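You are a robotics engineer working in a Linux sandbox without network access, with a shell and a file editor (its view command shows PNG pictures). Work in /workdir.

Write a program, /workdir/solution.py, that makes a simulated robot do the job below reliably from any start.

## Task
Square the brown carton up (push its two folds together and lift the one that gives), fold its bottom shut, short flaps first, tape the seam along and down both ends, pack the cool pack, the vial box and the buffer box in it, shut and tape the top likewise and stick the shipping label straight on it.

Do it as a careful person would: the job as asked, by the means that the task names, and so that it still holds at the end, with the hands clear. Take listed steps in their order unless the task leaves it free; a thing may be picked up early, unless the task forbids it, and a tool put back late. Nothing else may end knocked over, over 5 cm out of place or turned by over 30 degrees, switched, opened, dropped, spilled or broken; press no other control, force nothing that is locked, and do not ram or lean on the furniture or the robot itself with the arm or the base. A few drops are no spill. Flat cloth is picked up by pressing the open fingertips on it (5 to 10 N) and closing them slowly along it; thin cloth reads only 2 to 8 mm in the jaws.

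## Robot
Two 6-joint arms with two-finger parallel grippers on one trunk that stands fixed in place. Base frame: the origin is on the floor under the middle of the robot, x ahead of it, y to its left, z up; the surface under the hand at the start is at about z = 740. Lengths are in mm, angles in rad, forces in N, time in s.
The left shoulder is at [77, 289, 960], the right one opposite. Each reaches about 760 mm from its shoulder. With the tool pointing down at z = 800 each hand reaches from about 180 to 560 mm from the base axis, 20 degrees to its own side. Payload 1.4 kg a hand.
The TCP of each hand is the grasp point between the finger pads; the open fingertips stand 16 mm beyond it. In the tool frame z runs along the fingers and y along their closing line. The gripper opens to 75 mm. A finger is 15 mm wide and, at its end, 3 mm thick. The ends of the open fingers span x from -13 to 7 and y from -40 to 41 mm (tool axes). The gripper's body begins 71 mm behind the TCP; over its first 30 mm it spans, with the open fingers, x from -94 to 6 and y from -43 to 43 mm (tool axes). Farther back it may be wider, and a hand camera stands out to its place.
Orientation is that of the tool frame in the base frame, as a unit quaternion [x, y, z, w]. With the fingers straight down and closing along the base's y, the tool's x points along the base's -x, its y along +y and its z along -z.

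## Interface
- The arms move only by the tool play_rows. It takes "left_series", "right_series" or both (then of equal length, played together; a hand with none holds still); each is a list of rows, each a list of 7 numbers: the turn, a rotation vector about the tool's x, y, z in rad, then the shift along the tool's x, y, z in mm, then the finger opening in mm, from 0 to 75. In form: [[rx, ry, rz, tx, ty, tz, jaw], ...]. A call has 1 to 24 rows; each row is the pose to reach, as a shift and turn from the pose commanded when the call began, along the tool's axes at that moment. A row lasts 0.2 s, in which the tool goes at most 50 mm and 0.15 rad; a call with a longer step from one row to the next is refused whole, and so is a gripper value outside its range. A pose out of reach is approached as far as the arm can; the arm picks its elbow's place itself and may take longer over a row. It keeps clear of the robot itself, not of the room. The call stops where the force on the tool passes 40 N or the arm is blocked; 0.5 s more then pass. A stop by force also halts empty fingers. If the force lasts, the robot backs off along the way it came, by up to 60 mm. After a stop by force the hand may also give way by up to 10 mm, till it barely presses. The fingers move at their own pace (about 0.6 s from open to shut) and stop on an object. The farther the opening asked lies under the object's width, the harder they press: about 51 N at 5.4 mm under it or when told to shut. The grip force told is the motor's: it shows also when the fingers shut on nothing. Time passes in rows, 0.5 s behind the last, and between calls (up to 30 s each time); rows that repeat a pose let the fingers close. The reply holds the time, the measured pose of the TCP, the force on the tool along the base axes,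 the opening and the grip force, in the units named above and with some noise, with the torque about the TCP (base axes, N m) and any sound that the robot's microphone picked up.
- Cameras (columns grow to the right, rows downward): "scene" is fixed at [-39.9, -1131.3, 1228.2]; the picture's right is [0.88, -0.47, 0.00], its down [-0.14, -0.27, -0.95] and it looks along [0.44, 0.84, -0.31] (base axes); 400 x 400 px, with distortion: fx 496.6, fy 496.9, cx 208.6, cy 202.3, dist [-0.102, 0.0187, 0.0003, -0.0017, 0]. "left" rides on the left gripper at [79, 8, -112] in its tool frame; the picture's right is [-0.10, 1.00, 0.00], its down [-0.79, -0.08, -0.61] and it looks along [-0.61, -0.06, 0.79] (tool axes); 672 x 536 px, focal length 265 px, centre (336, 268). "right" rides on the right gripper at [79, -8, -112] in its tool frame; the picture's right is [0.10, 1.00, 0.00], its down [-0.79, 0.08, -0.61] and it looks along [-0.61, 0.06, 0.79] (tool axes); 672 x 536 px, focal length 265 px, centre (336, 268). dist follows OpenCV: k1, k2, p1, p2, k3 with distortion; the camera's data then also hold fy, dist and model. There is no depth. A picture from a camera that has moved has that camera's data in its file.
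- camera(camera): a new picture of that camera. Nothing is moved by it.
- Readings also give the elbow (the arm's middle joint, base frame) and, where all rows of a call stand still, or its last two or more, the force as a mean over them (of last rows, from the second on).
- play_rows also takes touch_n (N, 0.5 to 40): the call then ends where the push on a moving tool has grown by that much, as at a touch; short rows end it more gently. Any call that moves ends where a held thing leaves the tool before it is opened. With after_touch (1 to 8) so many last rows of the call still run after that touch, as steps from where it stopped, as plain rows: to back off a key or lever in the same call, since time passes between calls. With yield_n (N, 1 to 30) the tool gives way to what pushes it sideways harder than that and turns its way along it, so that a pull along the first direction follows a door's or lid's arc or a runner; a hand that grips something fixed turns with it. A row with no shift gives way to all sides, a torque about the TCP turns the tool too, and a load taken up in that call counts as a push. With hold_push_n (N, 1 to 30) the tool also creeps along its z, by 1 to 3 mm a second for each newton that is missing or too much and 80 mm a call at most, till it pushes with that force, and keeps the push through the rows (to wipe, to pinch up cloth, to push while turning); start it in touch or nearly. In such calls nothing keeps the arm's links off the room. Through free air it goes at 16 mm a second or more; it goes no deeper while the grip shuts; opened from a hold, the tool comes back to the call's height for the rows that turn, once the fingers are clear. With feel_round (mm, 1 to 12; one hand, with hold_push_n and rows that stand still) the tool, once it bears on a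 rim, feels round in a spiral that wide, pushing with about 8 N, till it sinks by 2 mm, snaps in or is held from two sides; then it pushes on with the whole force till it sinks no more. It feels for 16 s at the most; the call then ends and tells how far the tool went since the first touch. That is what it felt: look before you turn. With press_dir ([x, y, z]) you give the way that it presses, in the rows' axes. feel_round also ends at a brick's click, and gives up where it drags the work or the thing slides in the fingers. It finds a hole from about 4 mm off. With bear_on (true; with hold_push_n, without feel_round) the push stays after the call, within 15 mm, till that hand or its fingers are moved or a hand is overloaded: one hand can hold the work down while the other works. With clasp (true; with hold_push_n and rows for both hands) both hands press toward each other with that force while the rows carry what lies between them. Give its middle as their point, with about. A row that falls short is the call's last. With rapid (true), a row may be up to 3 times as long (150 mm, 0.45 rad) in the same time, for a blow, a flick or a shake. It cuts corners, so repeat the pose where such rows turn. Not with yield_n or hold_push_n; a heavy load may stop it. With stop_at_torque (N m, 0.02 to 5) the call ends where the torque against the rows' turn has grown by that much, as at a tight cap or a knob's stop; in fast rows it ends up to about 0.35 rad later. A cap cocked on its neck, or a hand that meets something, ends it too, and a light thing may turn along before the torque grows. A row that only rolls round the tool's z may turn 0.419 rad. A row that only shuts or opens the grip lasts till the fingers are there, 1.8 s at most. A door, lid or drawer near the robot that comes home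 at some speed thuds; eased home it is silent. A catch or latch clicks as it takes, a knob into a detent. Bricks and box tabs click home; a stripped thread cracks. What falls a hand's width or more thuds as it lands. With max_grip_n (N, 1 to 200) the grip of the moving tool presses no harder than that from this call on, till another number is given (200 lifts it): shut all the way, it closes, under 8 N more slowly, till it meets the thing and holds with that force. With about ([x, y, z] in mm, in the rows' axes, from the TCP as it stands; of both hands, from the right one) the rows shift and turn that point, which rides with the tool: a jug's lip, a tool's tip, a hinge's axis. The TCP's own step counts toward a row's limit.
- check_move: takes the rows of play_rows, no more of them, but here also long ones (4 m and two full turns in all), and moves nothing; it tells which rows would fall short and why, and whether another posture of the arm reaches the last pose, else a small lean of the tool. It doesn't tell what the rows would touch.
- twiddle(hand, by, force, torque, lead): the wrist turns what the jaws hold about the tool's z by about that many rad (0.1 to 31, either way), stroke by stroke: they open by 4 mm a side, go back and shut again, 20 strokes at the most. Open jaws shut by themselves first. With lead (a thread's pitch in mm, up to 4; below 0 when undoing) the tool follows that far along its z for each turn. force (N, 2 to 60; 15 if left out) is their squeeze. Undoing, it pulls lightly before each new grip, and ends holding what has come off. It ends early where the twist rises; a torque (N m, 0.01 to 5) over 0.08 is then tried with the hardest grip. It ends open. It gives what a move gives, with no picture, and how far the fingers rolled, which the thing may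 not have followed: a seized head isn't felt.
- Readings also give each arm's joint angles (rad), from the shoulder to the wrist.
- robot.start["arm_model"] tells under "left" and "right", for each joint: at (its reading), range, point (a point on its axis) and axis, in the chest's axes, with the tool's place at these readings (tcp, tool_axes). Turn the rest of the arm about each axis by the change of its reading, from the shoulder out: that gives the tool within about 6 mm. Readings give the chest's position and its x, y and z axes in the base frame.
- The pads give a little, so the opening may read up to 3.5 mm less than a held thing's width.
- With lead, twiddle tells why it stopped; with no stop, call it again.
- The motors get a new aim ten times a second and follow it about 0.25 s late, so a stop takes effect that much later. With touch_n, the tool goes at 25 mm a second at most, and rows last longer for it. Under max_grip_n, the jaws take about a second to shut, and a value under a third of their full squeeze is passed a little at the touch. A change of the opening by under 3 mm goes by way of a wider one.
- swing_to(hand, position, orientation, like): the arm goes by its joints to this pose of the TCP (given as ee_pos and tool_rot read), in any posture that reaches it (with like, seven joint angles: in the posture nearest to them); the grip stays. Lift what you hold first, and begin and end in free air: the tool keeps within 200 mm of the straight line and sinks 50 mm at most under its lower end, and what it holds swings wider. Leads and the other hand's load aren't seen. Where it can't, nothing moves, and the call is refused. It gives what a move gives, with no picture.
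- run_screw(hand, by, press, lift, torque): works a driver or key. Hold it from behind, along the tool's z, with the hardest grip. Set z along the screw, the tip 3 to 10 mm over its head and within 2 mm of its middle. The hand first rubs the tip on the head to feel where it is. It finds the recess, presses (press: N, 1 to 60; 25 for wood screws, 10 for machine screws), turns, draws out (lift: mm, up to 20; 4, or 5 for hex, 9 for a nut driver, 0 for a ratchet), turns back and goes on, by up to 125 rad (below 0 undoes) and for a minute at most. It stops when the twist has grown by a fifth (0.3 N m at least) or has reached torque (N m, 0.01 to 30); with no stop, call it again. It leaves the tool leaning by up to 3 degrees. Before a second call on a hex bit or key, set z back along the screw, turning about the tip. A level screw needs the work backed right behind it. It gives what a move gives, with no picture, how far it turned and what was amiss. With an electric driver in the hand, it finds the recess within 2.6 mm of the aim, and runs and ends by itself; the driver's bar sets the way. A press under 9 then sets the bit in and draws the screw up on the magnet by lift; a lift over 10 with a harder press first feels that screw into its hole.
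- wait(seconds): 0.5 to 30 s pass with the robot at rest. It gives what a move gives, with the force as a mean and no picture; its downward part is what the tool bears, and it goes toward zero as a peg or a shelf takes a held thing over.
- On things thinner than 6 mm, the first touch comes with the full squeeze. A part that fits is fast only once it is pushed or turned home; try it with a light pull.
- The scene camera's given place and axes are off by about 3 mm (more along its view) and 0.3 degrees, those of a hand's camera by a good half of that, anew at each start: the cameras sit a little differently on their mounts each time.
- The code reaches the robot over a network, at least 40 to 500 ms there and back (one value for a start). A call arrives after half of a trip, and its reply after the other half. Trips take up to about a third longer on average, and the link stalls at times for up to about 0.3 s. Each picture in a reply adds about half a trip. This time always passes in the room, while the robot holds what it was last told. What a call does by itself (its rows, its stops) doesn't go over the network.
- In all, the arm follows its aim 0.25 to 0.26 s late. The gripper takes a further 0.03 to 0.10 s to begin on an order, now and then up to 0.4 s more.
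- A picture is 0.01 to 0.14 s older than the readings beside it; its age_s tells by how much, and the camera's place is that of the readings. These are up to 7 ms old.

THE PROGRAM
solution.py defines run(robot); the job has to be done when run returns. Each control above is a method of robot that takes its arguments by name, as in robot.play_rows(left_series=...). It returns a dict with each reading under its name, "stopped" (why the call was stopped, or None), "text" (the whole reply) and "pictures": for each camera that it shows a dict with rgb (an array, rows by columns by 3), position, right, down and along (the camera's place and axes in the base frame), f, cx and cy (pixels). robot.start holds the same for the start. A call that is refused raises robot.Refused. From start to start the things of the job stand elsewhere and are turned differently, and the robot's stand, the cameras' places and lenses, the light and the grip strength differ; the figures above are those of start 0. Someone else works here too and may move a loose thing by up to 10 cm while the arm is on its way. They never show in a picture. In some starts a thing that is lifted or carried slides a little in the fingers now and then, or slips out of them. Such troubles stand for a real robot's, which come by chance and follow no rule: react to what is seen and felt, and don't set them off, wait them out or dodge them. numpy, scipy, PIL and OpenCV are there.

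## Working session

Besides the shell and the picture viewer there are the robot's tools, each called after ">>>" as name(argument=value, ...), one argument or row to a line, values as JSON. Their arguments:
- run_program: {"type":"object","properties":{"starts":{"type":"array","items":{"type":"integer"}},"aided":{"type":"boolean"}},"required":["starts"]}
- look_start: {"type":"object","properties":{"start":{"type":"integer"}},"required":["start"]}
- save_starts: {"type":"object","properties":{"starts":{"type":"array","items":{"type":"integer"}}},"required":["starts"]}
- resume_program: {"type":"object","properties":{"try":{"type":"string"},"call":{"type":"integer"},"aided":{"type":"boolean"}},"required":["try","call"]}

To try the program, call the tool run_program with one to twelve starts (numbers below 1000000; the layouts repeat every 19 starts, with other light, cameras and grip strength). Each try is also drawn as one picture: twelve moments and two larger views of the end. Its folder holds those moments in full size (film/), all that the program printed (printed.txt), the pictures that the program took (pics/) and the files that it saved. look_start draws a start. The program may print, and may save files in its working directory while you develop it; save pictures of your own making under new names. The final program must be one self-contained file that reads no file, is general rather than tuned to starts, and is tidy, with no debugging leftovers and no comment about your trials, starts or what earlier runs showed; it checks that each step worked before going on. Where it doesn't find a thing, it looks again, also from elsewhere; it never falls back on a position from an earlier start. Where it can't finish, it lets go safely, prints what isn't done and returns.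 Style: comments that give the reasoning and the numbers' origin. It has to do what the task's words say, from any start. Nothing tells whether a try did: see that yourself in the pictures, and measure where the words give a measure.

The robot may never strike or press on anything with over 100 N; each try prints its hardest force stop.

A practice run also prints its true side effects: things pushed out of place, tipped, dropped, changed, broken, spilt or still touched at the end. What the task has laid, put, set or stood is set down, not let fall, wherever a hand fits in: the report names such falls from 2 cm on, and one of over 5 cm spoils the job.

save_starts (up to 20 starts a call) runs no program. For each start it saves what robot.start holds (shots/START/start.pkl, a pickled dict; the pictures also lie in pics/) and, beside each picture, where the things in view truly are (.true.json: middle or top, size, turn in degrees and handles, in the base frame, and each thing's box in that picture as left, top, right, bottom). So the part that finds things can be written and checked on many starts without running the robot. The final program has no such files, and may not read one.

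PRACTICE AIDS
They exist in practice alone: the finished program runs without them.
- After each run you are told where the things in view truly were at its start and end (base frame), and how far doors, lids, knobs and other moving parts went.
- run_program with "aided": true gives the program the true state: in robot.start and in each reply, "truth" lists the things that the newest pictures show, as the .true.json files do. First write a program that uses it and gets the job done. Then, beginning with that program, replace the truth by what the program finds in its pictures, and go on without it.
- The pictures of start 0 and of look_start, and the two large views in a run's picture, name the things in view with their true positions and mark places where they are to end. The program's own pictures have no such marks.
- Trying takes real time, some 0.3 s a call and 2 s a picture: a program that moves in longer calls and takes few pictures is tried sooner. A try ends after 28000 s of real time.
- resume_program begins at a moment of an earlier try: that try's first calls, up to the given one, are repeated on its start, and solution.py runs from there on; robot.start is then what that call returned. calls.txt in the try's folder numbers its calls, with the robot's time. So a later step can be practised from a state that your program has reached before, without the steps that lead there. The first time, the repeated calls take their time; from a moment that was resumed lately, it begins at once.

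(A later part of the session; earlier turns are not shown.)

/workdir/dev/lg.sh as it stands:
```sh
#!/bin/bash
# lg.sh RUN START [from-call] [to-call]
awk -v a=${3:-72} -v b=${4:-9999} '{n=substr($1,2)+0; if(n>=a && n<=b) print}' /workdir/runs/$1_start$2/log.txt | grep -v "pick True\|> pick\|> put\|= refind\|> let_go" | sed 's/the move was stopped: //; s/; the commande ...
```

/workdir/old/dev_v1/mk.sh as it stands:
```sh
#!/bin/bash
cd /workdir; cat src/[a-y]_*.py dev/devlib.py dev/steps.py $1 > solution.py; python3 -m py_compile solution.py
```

```bash
cd /workdir && W=200 dev/lg.sh 078 13 180 520 | grep -v '^#[0-9]* t[0-9]* *confirm' | tail -42
```

```text
#309 t617 STOPPED stopped in row 12 (right hand): the arm was blocked
#311 t619 FAILED stopped in row 12 (right hand): the arm was blocked play:437 < press:474 < roll:2120 < tape_half:2132 < seal:2219 < seal_bottom:2809
#332 t659 = measure (from 326) stilts [361.3 7.8] -0.7° s0.84 sk -2.4 fl [90. 90. 49. 92.] | err [0.3 1.8 0.6] -0.2° walls 87.5 b 88,89,52,53 t 0,0,0,1
#332 t659 > recover_gun 
#332 t659 > search tape gun [ 440.6 -477.3 739.5] 
#336 t667 = search [ 442.9 -477.1] 72.1° s0.96 | err [-2.1 0.9] 0.1°
#336 t667 > search tape gun [ 442.9 -477.1 739.7] 
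#340 t673 = search [ 443. -476.9] 72.2° s0.95 | err [-2. 1.1] 0.2°
#344 t682 = measure (from 340) stilts [359. 8.1] -0.7° s0.87 sk -2.8 fl [90. 90. 51. 58.] | err [-2. 2.1 0.1] -0.2° walls 87.5 b 88,89,52,53 t 0,0,0,1
#344 t682 = taped_halves False False
#344 t682 > steer [388. 0. 740.] 0.01306232090063997 [-25. 113.5 0. ] [0. 1. 0.]
#355 t706 = measure (from 352) stilts [385.1 2.5] 1.3° s0.93 sk 2.4 fl [90. 90. 52. 58.] | err [-1.4 1.5 -0.1] 0.0° walls 92.4 b 88,89,52,53 t 0,0,-1,1
#355 t706 = taped_halves False False
#355 t706 > fold_long_flaps False
#377 t743 = measure (from 373) stilts [363.1 11. ] -0.3° s0.80 sk 1.4 fl [90. 90. 90. 90.] | err [0.1 3.5 1.3] -0.3° walls 91.0 b 90,90,85,90 t 0,0,-1,3
#377 t743 > tape_half 
#392 t768 gauge [ 0.7 -0.2 0.4] (array([-3. , 1.2, -2. ]), 91) 21.9
#394 t772 roller [ 2.2 -138.1 -43.3] > [ 0.1 -141.2 -53.7]
#395 t775 heard rip
#397 t778 roller [ 5.8 -120.8 24.5] > [ 0.1 -125.6 20.3]
#399 t781 roller [ -4.6 -92.6 13.9] > [ -1.6 -95.1 22.4]
#400 t782 heard rip
#401 t785 heard rip
#404 t791 heard rip, rip, rip
#406 t797 heard snap
#420 t826 = measure (from 415) stilts [359.9 9.9] -0.8° s0.85 sk 0.1 fl [90. 90. 92. 89.] | err [-2.1 0.9 0.9] -0.2° walls 90.0 b 90,90,89,90 t 1,0,-1,1
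#420 t826 = taped_halves False True
#420 t826 > steer [388. 0. 740.] 2.107558049352186 [78.5 38. 0. ] [1. 0. 0.]
#433 t856 = measure (from 430) stilts [378.7 -1.4] -39.0° s0.96 sk -0.9 fl [90. 90. 91. 91.] | err [-0.3 0.6 0.2] 0.2° walls 90.0 b 89,89,89,90 t 1,0,-1,0
#433 t856 = taped_halves False False
#433 t856 > steer [388. 0. 740.] 0.6804761281655374 [-25. 113.5 0. ] [0. 1. 0.]
#445 t880 = measure (from 442) stilts [380.2 2. ] 3.9° s0.92 sk -0.1 fl [90. 90. 92. 90.] | err [-1.3 2.5 0.2] 0.0° walls 90.0 b 89,89,89,90 t 1,0,-1,0
#445 t880 = taped_halves True False
#445 t880 > hold_down 
#452 t894 > tape_half 
#468 t921 gauge [ 0.6 0.2 -0.2] (array([-2.9, 1.4, -1.7]), 91) 21.7
#470 t925 roller [ 2.5 -137.3 -44.6] > [ -0.2 -138.6 -51.6]
#471 t928 heard rip, snap
#471 t928 STOPPED stopped in row 12 (right hand): the arm was blocked
#473 t930 FAILED stopped in row 12 (right hand): the arm was blocked play:437 < press:474 < roll:2120 < tape_half:2132 < seal:2213 < seal_bottom:2809
#488 t959 STEP return_gun
#515 t1000 end real 1739 cpu 90 rss 306
```

```bash
cd /workdir && W=220 dev/lg.sh 078 7 70 700 | grep -v '^#[0-9]* t[0-9]* *confirm' | grep -A60 -m1 FAILED | cut -c1-220 | head -50; grep FAILED runs/078_start7/log.txt | cut -c1-200
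```

```text
#238 t508 FAILED the tape gun has slipped out check_hold:1638 < gauge_gun:2091 < gauge_gun:2989 < tape_half:2129 < seal:2219 < seal_bottom:2809
#239 t510 STOPPED stopped in row 1 (right hand): the held thing left the tool
#248 t527 = measure (from 245) stilts [385.7 -2.7] 2.3° s0.89 sk -1.9 fl [90. 90. 52. 58.] | err [-2.3 1.3 -0.8] -0.3° walls 88.0 b 88,88,52,53 t 0,0,0,0
#248 t527 > recover_gun 
#248 t527 > search tape gun [ 429.3 -324. 740. ] 
#252 t537 = search roll [ 445.7 -424.9] 88.8° s0.59 | true {'centre': [419.0, -425.0, 789.0], 'yaw': 89.0, 'tilt': 90}
#252 t537 > search tape gun [ 445.7 -424.9 739.8] 
#256 t546 = search roll [ 449.2 -425.9] 86.8° s0.58 | true {'centre': [419.0, -425.0, 789.0], 'yaw': 89.0, 'tilt': 90}
#256 t546 > roll_gun 
#277 t587 > search tape gun [ 400. -420. 740.] 
#281 t596 = search [ 404.8 -406.4] 144.3° s0.93 | err [-4.2 -0.4] 0.3°
#281 t596 > search tape gun [ 404.8 -406.4 739.9] 
#285 t602 = search [ 404.6 -406.7] 144.3° s0.92 | err [-4.4 -0.7] 0.3°
#309 t646 = measure (from 305) stilts [385.7 -2.2] 2.4° s0.87 sk -2.0 fl [90. 90. 52. 56.] | err [-2.3 1.8 -0.9] -0.2° walls 88.0 b 88,88,52,53 t 0,0,0,0
#309 t646 = taped_halves False False
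#309 t646 > fold_long_flaps False
#331 t685 = measure (from 327) stilts [366.8 1.3] 0.2° s0.95 sk -1.4 fl [90. 90. 90. 89.] | err [-1.2 3.3 -0.8] -0.8° walls 88.1 b 90,90,87,90 t 0,0,0,2
#331 t685 > tape_half 
#347 t714 gauge [ 0.1 -0.1 1.3] (array([-5.6, 1.4, -2.6]), 92) 21.9
#349 t718 roller [ 0.2 -137.9 -46. ] > [ -0.7 -139. -53.1]
#350 t721 heard rip, rip
#352 t725 roller [ 6.6 -113.2 28.7] > [ 0.3 -118.9 20.9]
#354 t727 roller [ -2.8 -87.5 15.3] > [ 0.2 -88.3 28.1]
#356 t732 heard rip
#359 t738 heard rip, rip
#361 t744 heard snap
#376 t773 = measure (from 369) stilts [367.3 0.2] 0.6° s0.83 sk -2.2 fl [90. 90. 92. 90.] | err [-1.2 2.2 -0.9] -0.2° walls 87.9 b 90,90,89,90 t 0,0,0,1
#376 t773 = taped_halves False True
#376 t773 > steer [388. 0. 740.] 2.084047731493092 [78.5 38. 0. ] [1. 0. 0.]
#388 t802 = measure (from 385) stilts [378.4 0.6] -39.8° s0.91 sk -3.0 fl [90. 90. 91. 91.] | err [-2.1 0.6 0.2] -0.0° walls 87.9 b 89,89,89,90 t 0,0,0,0
#388 t802 = taped_halves False False
#388 t802 > steer [388. 0. 740.] 0.6940052189707444 [-25. 113.5 0. ] [0. 1. 0.]
#399 t827 = measure (from 396) stilts [381.8 1.9] 4.4° s0.86 sk -1.9 fl [90. 90. 92. 89.] | err [-3.2 1.4 0.4] -0.3° walls 87.9 b 89,89,89,90 t 0,0,0,0
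#399 t827 = taped_halves True False
#399 t827 > hold_down 
#403 t838 > tape_half 
#419 t866 gauge [-0.6 -0.2 1.6] (array([-7.8, 0.9, -3.3]), 91) 21.8
#421 t870 roller [ 0. -139.1 -49.2] > [ 0.2 -139.6 -50.3]
#422 t874 heard rip, rip
#424 t877 roller [ 6.9 -117.3 28.8] > [ 2.1 -119.3 23.6]
#426 t880 roller [ -5.5 -88.7 12.9] > [ -0.6 -87.9 20.5]
#428 t884 heard rip, rip
#431 t890 heard rip, rip
#433 t896 heard snap
#445 t920 = measure (from 441) stilts [382.2 1.8] 4.6° s0.89 sk -1.9 fl [90. 90. 90. 90.] | err [-2.8 1.3 0.4] -0.1° walls 87.9 b 90,90,90,90 t 0,0,0,0
#445 t920 = taped_halves True True
#445 t920 STEP turn_over
#448 t922 = measure (from 445) stilts [382.4 2. ] 4.6° s0.89 sk -1.9 fl [90. 90. 90. 90.] | err [-2.6 1.5 0.3] -0.0° walls 87.9 b 90,90,90,90 t 0,0,0,0
#448 t922 > clasp 
#473 t985 = measure (from 460) stilts [444.5 9.8] -0.0° s0.78 sk 2.1 fl [98. 97. 94. 96.] | err [-0. 1.3 74.6] -0.3° walls 87.9 b 90,90,90,90 t 0,0,0,-1
#238 t508  FAILED the tape gun has slipped out check_hold:1638 < gauge_gun:2091 < gauge_gun:2989 < tape_half:2129 < seal:2219 < seal_bottom:2809
#547 t1143  FAILED a hand does not get to its place settle:468 < _set:3006 < lay_in:2314 < pack:2606 < pack_items:2820
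#582 t1225  FAILED a hand does not get to its place settle:468 < _set:3006 < pick:1615 < pack:2604 < pack_items:2820
#620 t1309  FAILED a hand does not get to its place settle:468 < _set:3006 < lay_in:2314 < pack:2606 < pack_items:2820
```

```bash
cd /workdir; ls; wc -l src/*.py; cat dev/harness.py; cat dev/mk.sh; cat dev/lg.sh
```

```text
__pycache__
bak
dev
old
pics
runs
shots
solution.py
src
start0
tmp
   487 src/a_motion.py
   183 src/b_room.py
   167 src/c_sight.py
   282 src/d_shapes.py
   120 src/e_calibration.py
   198 src/f_finding.py
   157 src/g_looking.py
   106 src/h_handling.py
   354 src/i_carton.py
   166 src/j_tape.py
   116 src/k_packing.py
   114 src/l_label.py
   284 src/m_plan.py
   168 src/z_job.py
  2902 total


# ================================================================ DEV HARNESS
import pickle, os, sys, time, glob, types, traceback
cv2.setNumThreads(1)
np.set_printoptions(precision=1,suppress=True,linewidth=200)
_m=sys.modules['sol']=types.ModuleType('sol')
for _k,_v in list(globals().items()):
    if isinstance(_v,type) and _v.__module__==Pose.__module__ and _k!='Pose' and _v.__module__!='builtins' or _k in('Shape','FallenGun','Flat','Box','Item','Gun','Label','Block','Ground','Plan','Arm','ArmErrors','View'): _v.__module__='sol'; setattr(_m,_k,_v)
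Pose.__module__='sol'; _m.Pose=Pose
D=types.SimpleNamespace(key=None,n=0,t=0,truth={},fresh={},views=[],states={},step=0,body=None,plan=None,log=None,depth=0,calls=[],stop=None,cap=1000)
def note(*a):
    if D.log: print(f'#{D.n} t{D.t:.0f}','  '*D.depth,*a,file=D.log,flush=True)
class Spy:
    def __init__(s,robot): s.r=robot; s.start=robot.start; s.Refused=robot.Refused; s.see(robot.start)
    def see(s,r):
        D.t=r.get('t',D.t)
        for t in r.get('truth') or []: D.truth[t['name']]=t; D.fresh[t['name']]=D.n
        if 'left_joint angles' in r: D.key=(round(r['t'],1),*r['left_joint angles'])
        else: D.key=None
    def __getattr__(s,name):
        def f(**k):
            if D.n>D.cap: raise SystemExit
            r=getattr(s.r,name)(**k); D.n+=1; s.see(r)
            if name!='camera':
                D.calls.append((D.n,{a:b for a,b in r.items() if a not in('pictures','truth','text')},{a.hand:(a.goal.copy(),a.push.copy()) for a in D.body.both}))
                if r.get('heard'): note('heard',r['heard'])
                if r.get('stopped'): note('STOPPED',r['stopped'])
            return r
        return f
def keep():
    b=D.body
    if D.key and D.plan and not any(a.push.any() for a in b.both):
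        D.states[D.key]=pickle.dumps(dict(n=D.n,step=D.step,arms=b.arms,things=b.things,plan={k:v for k,v in vars(D.plan).items() if k not in('ground','zone')},truth=D.truth))
def dump():
    pickle.dump(D.states,open('states.pkl','wb')); pickle.dump(D.views,open('views.pkl','wb')); pickle.dump(D.calls,open('calls.pkl','wb'))
    if D.plan: pickle.dump((D.plan.ground.room.astype(np.float16),D.plan.zone),open('plan.pkl','wb'))
def tpose(t,z=None): return Pose((*t['centre'][:2],t['centre'][2] if z is None else z),rz(rad(t.get('yaw',0))))
def flat_truth(T):
    if 'brown carton' in T: t=T['brown carton']; return Pose((*t['centre'][:2],TABLE),rz(rad(t['yaw']+90)))
    for k,off in (('left',35),('back',-150),('right',-185)):
        w=T.get(f'brown carton {k} wall')
        if w: Q=rz(np.arctan2(-w['axis'][1],-w['axis'][0])); return Pose(vec(*w['centre'][:2],TABLE)-Q@(0,off,0),Q)
def off(s,T=None):
    T=T or D.truth
    if s is None: return 'none'
    o='%s %.1f° s%.2f'%(s.frame.p[:2],deg(s.frame.yaw),s.support)
    try:
        if isinstance(s,Box):
            o=s.stance+' '+o+' sk %.1f fl %s'%(deg(s.x[4]),deg(s.x[5:]).round())
            l,r=(vec(*T[f'brown carton {k} wall']['centre']) for k in('left','right')); d=l-r
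            o+=' | err %s %.1f° walls %s'%(s.middle.p-(l+r)/2,deg(wrap(s.frame.yaw-np.arctan2(d[1],d[0])+np.pi/2,np.pi)),T['brown carton left wall']['now'])
            for e in('bottom','top'): o+=' '+e[0]+' '+','.join('%d'%T[f'brown carton {k} {e} flap']['now'] for k in('left','right','front','back'))
            return o
        if isinstance(s,Flat): F,per=flat_truth(T),2*np.pi
        elif isinstance(s,FallenGun): return s.rests_on+' '+o+' | true %s'%{k:T['red tape gun'][k] for k in('centre','yaw','tilt')}
        elif isinstance(s,Gun): F,per=tpose(T['red tape gun']),2*np.pi
        elif isinstance(s,Label): F,per=tpose(T['shipping label'])@Pose(R=rz(np.pi/2)),np.pi
        else: F,per=tpose(T[s.name]),np.pi
        return o+' | err %s %.1f°'%(s.frame.p[:2]-F.p[:2],deg(wrap(s.frame.yaw-F.yaw,per)))
    except (KeyError,AttributeError): return o
def brief(x):
    if isinstance(x,Arm): return x.hand
    if isinstance(x,Pose): return '%s@%.0f'%(x.p.round(),deg(x.yaw))
    if isinstance(x,Shape): return off(x)
    if isinstance(x,(str,bool,int,float,np.bool_)): return str(x)
    if isinstance(x,np.ndarray) and x.size<8: return str(x)
    if isinstance(x,tuple) and x and isinstance(x[0],Shape): return off(x[0])
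    return ''
def traced(name,args=True,save=False):
    f=globals()[name]
    def g(*a,**k):
        if save: keep()
        if args: note('>',name,*[brief(x) for x in a if not isinstance(x,Shape)])
        if D.stop==name: raise SystemExit
        D.depth+=1; n=D.n
        try: r=f(*a,**k)
        finally: D.depth-=1
        if isinstance(r,list): note('=',name,*r)
        elif brief(r): note('=',name,*([] if args else [x for x in a if isinstance(x,str)]+[f'(from {n})']),brief(r))
        return r
    globals()[name]=g
for _k in 'pick put haul drag push_folds_together raise_walls bend_again clasp steer fold_short_flaps fold_long_flaps hold_down tape_half lay_in peel stick smooth search let_go review roll_gun recover_gun'.split(): traced(_k,save=True)
for _k in 'refind measure taped_halves seen_inside stuck_label'.split(): traced(_k,False,True)
_gauge=gauge_gun
def gauge_gun(b):
    g=b.right.grasp; _gauge(b); t=D.truth.get('red tape gun')
    note('gauge',(g.inv()@b.right.grasp).p,t and ((b.right.pose@b.right.grasp).inv()@t['centre']-(0,0,29),t['tilt']),b.right.width)
_stays=stays; _fit=fit
def stays(body,name,*arms):
    global fit
    t=body.things[name]; o=[]
    def fit(*a,**k):
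        s=_fit(*a,**k); o.append('s%.2f %s'%(s.support,(s.frame.p-t.frame.p)[:2])); return s
    try: r=_stays(body,name,*arms)
    finally: fit=_fit
    note('confirm' if r else 'MOVED',name,*o,'||',off(t).split('|')[-1][:26]); return r
_settle=Body.settle
def _set(b,*arms,**k):
    r=b.right
    if r.thing and r.thing.name=='tape gun' and b.left.push.any():
        f=lambda:b.things['carton'].lid.inv()@r.pose@r.grasp@Gun.ROLLER
        p=f(); _settle(b,*arms,**k); note('roller',p,'>',f())
    else: _settle(b,*arms,**k)
Body.settle=_set
_snap=snap_view
def snap_view(body,arm):
    v=_snap(body,arm); D.views.append(dict(n=D.n,hand=arm.hand,f=v.f,q=v.q,lean=v.lean,weight=v.weight,hidden=cv2.imencode('.png',np.uint8(v.hidden))[1],x=arm.errors.x,white=arm.white,truth={k:t for k,t in D.truth.items() if D.fresh.get(k)==D.n},things=pickle.dumps(body.things))); return v
_attempt=attempt
def attempt(body,step,*a):
    def traced_step(*a):
        try: return step(*a)
        except (Failed,body.robot.Refused) as e: note('FAILED',e,' < '.join(f'{f.name}:{f.lineno}' for f in traceback.extract_tb(e.__traceback__)[::-1] if f.name not in('g','traced_step'))); raise
    D.step=step.__name__; note('STEP',D.step); keep()
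    if D.stop==D.step: raise SystemExit
    r=_attempt(body,traced_step,*a)
    if D.step=='survey' and r[0]:
        D.plan=r[1]; note('places',D.plan.places['stilts'].p,brief(D.plan.places['flat']))
        for k,s in body.things.items():
            if isinstance(s,Shape): note(k,off(s))
    dump(); return r
_run=run; _Body=Body; _survey=survey
def resume(robot,body):
    for f in sorted(glob.glob('/workdir/runs/*/states.pkl'),key=os.path.getmtime,reverse=True):
        try: S=pickle.load(open(f,'rb'))
        except Exception: continue
        if D.key in S: break
    else: raise RuntimeError('no state')
    S=pickle.loads(S[D.key]); D.n=S['n']; D.truth=S['truth']|D.truth
    for h,a in body.arms.items(): vars(a).update(vars(S['arms'][h]))
    body.things=S['things']; plan=Plan.__new__(Plan); vars(plan).update(S['plan']); plan.ground=Ground.__new__(Ground); plan.ground.grid=whole_table()
    room,plan.zone=pickle.load(open(f.replace('states','plan'),'rb')); plan.ground.room=room.astype(np.float32); D.plan=plan
    return S['step']
def run(robot):
    global Body,survey
    D.log=open('log.txt','w'); spy=Spy(robot); t0=time.time(); body=D.body=_Body(spy); Body=lambda r:body
    try:
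        if D.t>0:
            step=resume(robot,body); names=[s.__name__ for _,s in STEPS]
            if 'custom' in globals(): return custom(body,D.plan)
            del STEPS[:names.index(step) if step in names else len(names)]
            def survey(*a): return D.plan
        _run(spy)
    except SystemExit: print('dev stop')
    except Exception: traceback.print_exc(); note(traceback.format_exc())
    finally: keep(); dump(); import resource; note('end real %.0f cpu %.0f rss %.0f'%(time.time()-t0,time.process_time(),resource.getrusage(0).ru_maxrss/1e3))
#!/bin/bash
cd /workdir; cat src/*.py dev/harness.py $1 > solution.py; python3 -m py_compile solution.py
#!/bin/bash
# lg.sh RUN START [from-call] [to-call]
awk -v a=${3:-72} -v b=${4:-9999} '{n=substr($1,2)+0; if(n>=a && n<=b) print}' /workdir/runs/$1_start$2/log.txt | grep -v "pick True\|> pick\|> put\|= refind\|> let_go" | sed 's/the move was stopped: //; s/; the commanded pose is now the measured one//; s/  */ /g' | cut -c1-${W:-210}
```

```bash
cd /workdir; cat src/a_motion.py
```

```text
import copy
import functools
import itertools
import re

import cv2
import numpy as np
from scipy import linalg, ndimage, sparse
from scipy.spatial.distance import cdist
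from scipy.spatial.transform import Rotation

# ------------------------------------------------------------------ geometry

TABLE = 740.0
X, Y, Z = np.eye(3)
SIDE = {'left': 1.0, 'right': -1.0}
OTHER = {'left': 'right', 'right': 'left'}


class Failed(Exception):
    """A step did not work and cannot be mended where it stands."""


class Moved(Failed):
    """A thing is no longer where it was measured."""


def vec(*values):
    return np.array(values, float)


def unit(v):
    v = np.asarray(v, float)
    return v / (np.sqrt((v * v).sum(axis=-1, keepdims=True)) + 1e-12)


def cross(a, b):
    """Like np.cross, but quicker on few vectors."""
    a, b = np.asarray(a, float).T, np.asarray(b, float).T
    return np.array([a[1] * b[2] - a[2] * b[1], a[2] * b[0] - a[0] * b[2], a[0] * b[1] - a[1] * b[0]]).T


def rx(a):
    c, s = np.cos(a), np.sin(a)
    return np.array([[1, 0, 0], [0, c, -s], [0, s, c]])


def ry(a):
    c, s = np.cos(a), np.sin(a)
    return np.array([[c, 0, s], [0, 1, 0], [-s, 0, c]])


def rz(a):
    c, s = np.cos(a), np.sin(a)
    return np.array([[c, -s, 0], [s, c, 0], [0, 0, 1]])


def rot(v):
    return cv2.Rodrigues(np.asarray(v, float))[0]


def rotvec(R):
    return Rotation.from_matrix(R).as_rotvec()


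def wrap(a, period=2 * np.pi):
    return (a + period / 2) % period - period / 2


rad, deg = np.radians, np.degrees


class Pose:
    """A rigid frame: origin p, axes in the columns of R."""

    def __init__(self, p=(0, 0, 0), R=np.eye(3)):
        self.p, self.R = np.array(p, float), np.array(R, float)

    def __matmul__(self, other):
        if isinstance(other, Pose):
            return Pose(self.p + self.R @ other.p, self.R @ other.R)
        return self.p + np.asarray(other, float) @ self.R.T

    def __add__(self, shift):
        return Pose(self.p + shift, self.R)

    def __sub__(self, shift):
        return Pose(self.p - shift, self.R)

    def inv(self):
        return Pose(-self.R.T @ self.p, self.R.T)

    def turned(self, turn, about):
        Q = rot(turn)
        return Pose(about + Q @ (self.p - about), Q @ self.R)

    def toward(self, other, t):
        return Pose(self.p + t * (other.p - self.p), rot(t * rotvec(other.R @ self.R.T)) @ self.R)

    def gap(self, other):
        return np.linalg.norm(self.p - other.p), np.linalg.norm(rotvec(other.R @ self.R.T))

    @property
    def yaw(self):
        return np.arctan2(self.R[1, 0], self.R[0, 0])


def axes(z, x):
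    """Tool axes with the fingers along z and the camera's side as near to x as can be."""
    z = unit(z)
    y = unit(cross(z, x))
    return np.column_stack([cross(y, z), y, z])


DOWN = axes(-Z, -X)
TIP = vec(-3, 0, 16)    # the middle of the fingers' ends in the tool frame


def pointing(frame, place, turn, point=TIP):
    """The tool pose with the axes `turn` that has its `point` at a place; both are given in a frame."""
    return frame @ Pose(np.asarray(place, float) - turn @ point, turn)


def leaning(left=0.0, back=0.0):
    """Fingers down and the camera toward the robot, with the wrist leaned by so many degrees."""
    return ry(-rad(back)) @ rx(-rad(left)) @ DOWN


def outward(side, lean):
    """Fingers down and the camera to one side, with the wrist leaned that way."""
    return rx(-side * rad(lean)) @ axes(-Z, side * Y)

# ---------------------------------------------------------------- kinematics
# Link lengths and joint ranges are those of robot.start["arm_model"] with all joints turned
# back to zero. Its third joint is fixed and left out here.

Q_LOW = vec(-2.583, -1.535, 0.035, -1.535, 0.035, -2.059)
Q_HIGH = vec(3.019, 2.059, 3.054, 1.535, 3.106, 2.059)
WRIST_TO_TCP = vec(44, 0, 166.3)


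def arm_base(hand):
    return vec(60, 300 * SIDE[hand], 960)


def chain(hand, q):
    """Shoulder, elbow, wrist pitch joint and wrist centre, and the pose of the TCP."""
    s = SIDE[hand]
    R = rz(-s * q[0])
    points = [arm_base(hand) + 20 * R[:, 0]]
    for angle, link in zip(q[1:4], ((0, 0, 264), (-60, 0, 245), (0, 0, 74))):
        R = R @ ry(angle)
        points.append(points[-1] + R @ link)
    R = R @ rx(-s * q[4]) @ ry(q[5]) @ rx(s * np.pi / 2)
    return points, Pose(points[-1] + R @ WRIST_TO_TCP, R)


def forward(hand, q):
    return chain(hand, q)[1]


def inverse(hand, pose):
    """Joint angles in the elbow-up posture, or None where the pose is too far away."""
    s = SIDE[hand]
    w = pose.p - pose.R @ WRIST_TO_TCP - arm_base(hand)
    yaw = np.arctan2(w[1], w[0])
    M = rz(-yaw) @ pose.R @ rx(-s * np.pi / 2)
    pitch = np.arctan2(-s * M[0, 1], -s * M[2, 1])
    x, z = np.hypot(w[0], w[1]) - 20 - 74 * np.sin(pitch), w[2] - 74 * np.cos(pitch)
    upper, fore = 264.0, np.hypot(60, 245)
    c = (x * x + z * z - upper ** 2 - fore ** 2) / (2 * upper * fore)
    if abs(c) > 1:
        return None
    bend = np.arccos(c)
    shoulder = np.arctan2(x, z) - np.arctan2(fore * np.sin(bend), upper + fore * c)
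    elbow = bend + np.arctan2(60, 245)
    return vec(-s * yaw, shoulder, elbow, wrap(pitch - shoulder - elbow),
               np.arccos(np.clip(M[1, 1], -1, 1)), np.arctan2(-s * M[1, 0], s * M[1, 2]))


def joint_room(q):
    """How far (rad) the posture is from a joint's limit or from the stretched elbow."""
    if q is None:
        return -1.0
    return min((q - Q_LOW).min(), (Q_HIGH - q).min(), (q[2] - 0.24) / 2)


def joint_lines(hand, q):
    """The joints' axes, a point on each, and the pose of the TCP."""
    s = SIDE[hand]
    points, tcp = chain(hand, q)
    plane = rz(-s * q[0])
    return (np.array([-s * Z] + [plane[:, 1]] * 3 + [-s * (plane @ ry(q[1:4].sum()))[:, 0], -s * tcp.R[:, 2]]),
            np.array([arm_base(hand)] + points + [points[3]]), tcp)


def load_torque(hand, q, point, force):
    """Joint torques (N m) that a force (N) at a point of the tool frame makes."""
    directions, origins, tcp = joint_lines(hand, q)
    return cross(directions, tcp @ point - origins) @ force / 1000


def gravity_torque(hand, q):
    """Rough joint torques from the arm's own weight; the calibration fits their scale."""
    directions, origins, tcp = joint_lines(hand, q)
    kilograms = vec(0, 1.2, 1.0, 0.45, 0.4, 0.7)    # of the link beyond each joint
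    centres = np.vstack([origins[0], (origins[1:3] + origins[2:4]) / 2, origins[4], origins[4] + 30 * tcp.R[:, 2], tcp @ (-40, 0, -85)])
    levers = np.triu(np.tile(kilograms, (6, 1)))
    return -9.81 * cross(directions, levers @ centres - levers.sum(axis=1)[:, None] * origins)[:, 2] / 1000


# Where a hand camera sits in its tool frame (the task's figures, to one more digit).
def camera_mount(hand):
    s = SIDE[hand]
    u, _, v = np.linalg.svd([[-0.0975 * s, -0.787, -0.6093], [0.9952, -0.077 * s, -0.0597 * s],
                             [0, -0.6122, 0.7907]])
    return Pose((79.2, 7.6 * s, -112.5), u @ v)


MOUNT = {hand: camera_mount(hand) for hand in SIDE}


class ArmErrors:
    """How the true arm differs from its readings, in mm and mrad: the turn and shift of the
    camera on its mount and of the arm's foot, and for each joint an offset, a sag for each
    N m of weight, and a play toward the last motion and toward the weight."""

    def __init__(self, hand):
        self.hand, self.x = hand, np.zeros(36)

    def foot(self):
        return (Pose() + self.x[9:12]).turned(self.x[6:9] / 1000, arm_base(self.hand) + self.x[9:12])

    def slack(self, weight, lean):
        offset, sag, play, droop = self.x[12:].reshape(4, 6)
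        return (offset + sag * weight + play * lean + droop * np.tanh(weight / 0.1)) / 1000

    def tool(self, q, lean, weight):
        return self.foot() @ forward(self.hand, q + self.slack(weight, lean))

    def mount(self):
        nominal = MOUNT[self.hand]
        return Pose(nominal.p + self.x[3:6], rot(self.x[:3] / 1000) @ nominal.R)


# -------------------------------------------------------------------- motion

# Each joint comes to rest about this far (rad) short of its aim, from friction.
FRICTION = vec(4.0, 12.0, 12.0, 8.0, 7.5, 6.5) / 1000
# The joints' stiffness (N m / rad), from the force readings against the lag behind the aim.
# The force readings themselves are too rough, so forces are made by aiming beyond the contact.
STIFFNESS = vec(80, 75, 80, 17, 13, 12)
OPEN = 75.0


class Arm:
    def __init__(self, hand, reply):
        self.hand, self.side, self.errors = hand, SIDE[hand], ArmErrors(hand)
        self.read(reply)
        self.aim = self.q.copy()        # joints of the commanded pose
        self.goal = self.q.copy()       # joints that the arm is meant to have
        self.lean = np.zeros(6)         # -1..1: the side on which each joint's friction is taken up
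        self.friction = FRICTION.copy()
        self.adrift = True              # whether the commanded pose is unknown
        self.trim = np.zeros(6)         # extra aim that took up the last of the way to this place
        self.push = np.zeros(6)         # extra aim with which the tool presses
        self.jaw = float(np.clip(self.width, 0, OPEN))
        self.white = np.ones(3)         # the bare table's colour in this hand's camera
        self.pinching = False           # whether the label hangs from the fingers
        self.hold()

    def hold(self, thing=None, frame=None):
        """Notes what the hand holds, with its frame in the tool frame; or that it is empty."""
        self.thing, self.grasp = thing, frame
        self.held = placed(frame, thing.balls()) if thing else np.zeros((0, 4))

    def read(self, reply):
        self.q = np.delete(np.array(reply[f'{self.hand}_joint angles'], float), 2)
        self.width = float(reply[f'{self.hand}_width'])

    def burden(self, q):
        """The joint torques from what the hand holds."""
        if not self.thing:
            return np.zeros(6)
        return load_torque(self.hand, q, self.grasp @ self.thing.balance, -self.thing.weight * Z)

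    def weight(self, q):
        return gravity_torque(self.hand, q) + self.burden(q)

    def tool(self, q, lean=0.0):
        return self.errors.tool(q, lean, self.weight(q))

    def joints(self, pose):
        """The readings at which the tool truly has this pose."""
        q = inverse(self.hand, self.errors.foot().inv() @ pose)
        return None if q is None else q - self.errors.slack(self.weight(q), 0.0)

    def reach(self, pose):
        q = self.joints(pose)
        if joint_room(q) < 0:
            raise Failed(f'the {self.hand} arm does not reach {np.round(pose.p)}')
        return q

    @property
    def pose(self):
        return self.tool(self.q, self.lean)

    @property
    def meant(self):
        return self.tool(self.goal)

    @property
    def busy(self):
        return bool(self.thing) or self.pinching or self.push.any()

    def room(self, pose):
        """How far (rad) a pose is within reach; 150 mm to the robot's body count as 1 rad."""
        q = self.joints(pose)
        return -1.0 if q is None else min(joint_room(q), trunk_gap(self.hand, q) / 150)

    def eased(self, pose, room=0.08):
        """The pose, with the wrist leaned toward the shoulder, or away from it, as far as reaching it needs."""
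        axis = unit(cross(pose.p - arm_base(self.hand), Z))
        for lean in rad(sorted(range(-40, 61, 4), key=lambda lean: abs(lean - 1))):
            leaned = pose.turned(axis * lean, pose.p)
            if self.room(leaned) > room:
                return leaned
        return pose

    def carrying(self, frame):
        """The tool pose that puts the held thing at this frame."""
        return frame @ self.grasp.inv()

    def effort(self, q, force, at):
        """The extra aim with which the tool's point `at` exerts a force (N) without giving way."""
        return load_torque(self.hand, q, at, np.asarray(force, float)) / STIFFNESS

    def line(self, poses, step=30.0, turn=0.11):
        """Joint rows that take the tool straight from pose to pose."""
        rows, last = [], self.meant
        for pose in poses:
            far, angle = last.gap(pose)
            n = max(1, int(np.ceil(max(far / step, angle / turn) - 1e-6)))
            rows += [self.reach(last.toward(pose, t)) for t in np.arange(1, n + 1) / n]
            last = pose
        return rows


class Body:
    """Both arms, moved in true coordinates."""

    def __init__(self, robot):
        self.robot = robot
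        self.arms = {hand: Arm(hand, robot.start) for hand in SIDE}
        self.both = self.left, self.right = tuple(self.arms.values())
        self.things = {}                # what stands on the table, by name
        self.heard = []                 # the sounds since the list was last cleared

    def take(self, reply):
        for arm in self.both:
            arm.read(reply)
        if reply.get('heard'):
            self.heard.append(str(reply['heard']))
        return reply

    def anchor(self, *arms):
        """The commanded poses are not among the readings, so command the present ones anew."""
        for arm in arms:
            pose, arm.adrift = forward(arm.hand, arm.q), False
            try:
                self.take(self.robot.swing_to(
                    hand=arm.hand, position=pose.p.tolist(), like=np.insert(arm.q, 2, 0).tolist(),
                    orientation=Rotation.from_matrix(pose.R).as_quat().tolist()))
            except self.robot.Refused:
                arm.adrift = True       # too near the robot's own parts: try again before the next move
            arm.aim = inverse(arm.hand, pose)
            arm.goal, arm.lean, arm.trim, arm.push = arm.aim.copy(), np.zeros(6), np.zeros(6), np.zeros(6)

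    def play(self, paths, jaws=None, pushes=None, **options):
        """Plays joint rows ({arm: rows}) together. jaws gives an arm's opening and pushes its
        effort, as one value or one for each row. Raises Failed if the robot stops."""
        self.anchor(*[arm for arm in paths if arm.adrift])
        count = max(len(rows) for rows in paths.values())

        def per_row(values, dims):
            values = np.array(values, float)
            values = values[None] if values.ndim < dims else values
            at = np.linspace(0, len(values) - 1, count) if len(values) > 1 else np.zeros(count)
            low = np.floor(at).astype(int)
            part = (at - low).reshape((-1,) + (1,) * (dims - 1))
            return values[low] * (1 - part) + values[np.minimum(low + 1, len(values) - 1)] * part

        plans = {}
        for arm, rows in paths.items():
            lean, last, plan = arm.lean, arm.goal, [np.r_[arm.aim, arm.goal, arm.lean, arm.push, arm.jaw]]
            for goal, push, jaw in zip(per_row(rows, 2), per_row((pushes or {}).get(arm, arm.push), 2),
                                       per_row((jaws or {}).get(arm, arm.jaw), 1)):
                lean = np.clip(lean + (goal - last) / 0.002, -1, 1)
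                aim = goal + arm.friction * lean + arm.trim + push - arm.burden(goal) / STIFFNESS
                plan.append(np.r_[np.clip(aim, Q_LOW + 0.002, Q_HIGH - 0.002), goal, lean, push, jaw])
                last = goal
            plans[arm] = np.array(plan)

        # Split any row that would pass the limits of 50 mm and 0.15 rad.
        steps = {arm: [] for arm in plans}
        for i in range(count):
            gaps = [forward(arm.hand, plan[i, :6]).gap(forward(arm.hand, plan[i + 1, :6]))
                    for arm, plan in plans.items()]
            n = int(np.max(np.array(gaps) / (46, 0.138))) + 1
            for arm, plan in plans.items():
                part = np.linspace(plan[i], plan[i + 1], n + 1)[1:]
                part[:, 24] = plan[i + 1, 24]
                steps[arm] += list(part)

        # Near the stretched elbow the hand takes half a second longer to come to rest.
        if any(row[2] < 0.8 for rows in steps.values() for row in rows[-4:]):
            steps = {arm: rows + rows[-1:] * 3 for arm, rows in steps.items()}

        total = len(next(iter(steps.values())))
        for part in np.array_split(np.arange(total), -(-total // 24)):
            series = {}
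            for arm in plans:
                start = forward(arm.hand, arm.aim).inv()
                rows = [(start @ forward(arm.hand, steps[arm][i][:6]), steps[arm][i][24]) for i in part]
                series[arm.hand + '_series'] = [[*map(float, rotvec(pose.R)), *map(float, pose.p), float(jaw)]
                                                for pose, jaw in rows]
            reply = self.take(self.robot.play_rows(**series, **options))
            for arm in plans:
                last = steps[arm][part[-1]]
                arm.aim, arm.goal, arm.lean, arm.push = last[:24].reshape(4, 6).copy()
                arm.jaw = last[24]
            # A row that falls short by a hair or by a slight turn alone does no harm.
            why = reply['stopped'] or any(float(mm) > 2 or float(turn) > 0.1 for mm, turn in re.findall(
                r'short by ([\d.]+) mm and ([\d.]+) rad', reply['text'])) and 'out of reach'
            if why:
                self.anchor(*self.both)
                raise Failed(f'the move was stopped: {why}')

    def move(self, ways, step=30.0, jaws=None):
        """Takes hands straight through poses ({arm: poses}), pressing on nothing."""
        self.play({arm: arm.line(poses, step) for arm, poses in ways.items()}, jaws, {arm: np.zeros(6) for arm in ways})

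    def fingers(self, arm, jaw, rows=3, **options):
        self.play({arm: [arm.goal] * rows}, {arm: jaw}, **options)

    def wait(self, seconds):
        self.take(self.robot.wait(seconds=seconds))

    def settle(self, *arms, within=1.2, tries=3):
        """In free air: take up what friction and load have left of the way to the goal."""
        for _ in range(tries):
            off = [arm for arm in arms if max(arm.pose.gap(arm.meant) / vec(within, within / 120)) > 1]
            if not off:
                return
            turned = {}
            for arm in off:
                miss = (arm.goal - arm.q) * (np.abs(arm.goal - arm.q) > 0.0015)
                turned[arm] = miss * arm.lean < -0.001
                arm.lean = np.where(miss, np.sign(miss), arm.lean)
                # No more than friction and weight can explain, in case the hand is not free after all.
                arm.trim = np.clip(arm.trim + miss, -0.04, 0.04)
            self.play({arm: [arm.goal] * 2 for arm in off})
            for arm in off:     # a joint that has turned back is now off by twice the error in its friction
                friction = np.clip(arm.friction + 0.4 * turned[arm] * (arm.goal - arm.q) * arm.lean, FRICTION / 4, 2 * FRICTION)
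                arm.trim, arm.friction = arm.trim + (arm.friction - friction) * arm.lean, friction
        if any(arm.pose.gap(arm.meant)[0] > 12 for arm in arms):
            self.anchor(*arms)
            raise Failed('a hand does not get to its place')

    def press(self, plans, jaws=None):
        """Takes hands through poses while they exert forces. plans gives for each arm a point of
        its tool and a list of (pose, force), one for each row."""
        paths = {arm: [arm.reach(pose) for pose, _ in rows] for arm, (_, rows) in plans.items()}
        self.play(paths, jaws, {arm: [arm.effort(q, force, point) for q, (_, force) in zip(paths[arm], rows)]
                                for arm, (point, rows) in plans.items()})

    def follow(self, plans, extra):
        """Like press, but every three rows it adds half of the level force that the lag shows
        to be missing, up to 4 N. `extra` keeps that force for each arm."""
        for first in range(0, len(next(iter(plans.values()))[1]), 3):
            self.press({arm: (point, [(pose, force + extra[arm]) for pose, force in rows[first:first + 3]])
                        for arm, (point, rows) in plans.items()})
            for arm, (point, _) in plans.items():
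                torques = np.array([load_torque(arm.hand, arm.q, point, way) for way in (X, Y)])
                lag = (arm.meant @ point - arm.pose @ point)[:2]
                force = extra[arm] + 0.5 * np.r_[np.linalg.solve(1000 * (torques / STIFFNESS) @ torques.T, lag), 0]
                extra[arm] = force * min(1, 4 / (np.linalg.norm(force) + 1e-9))
```

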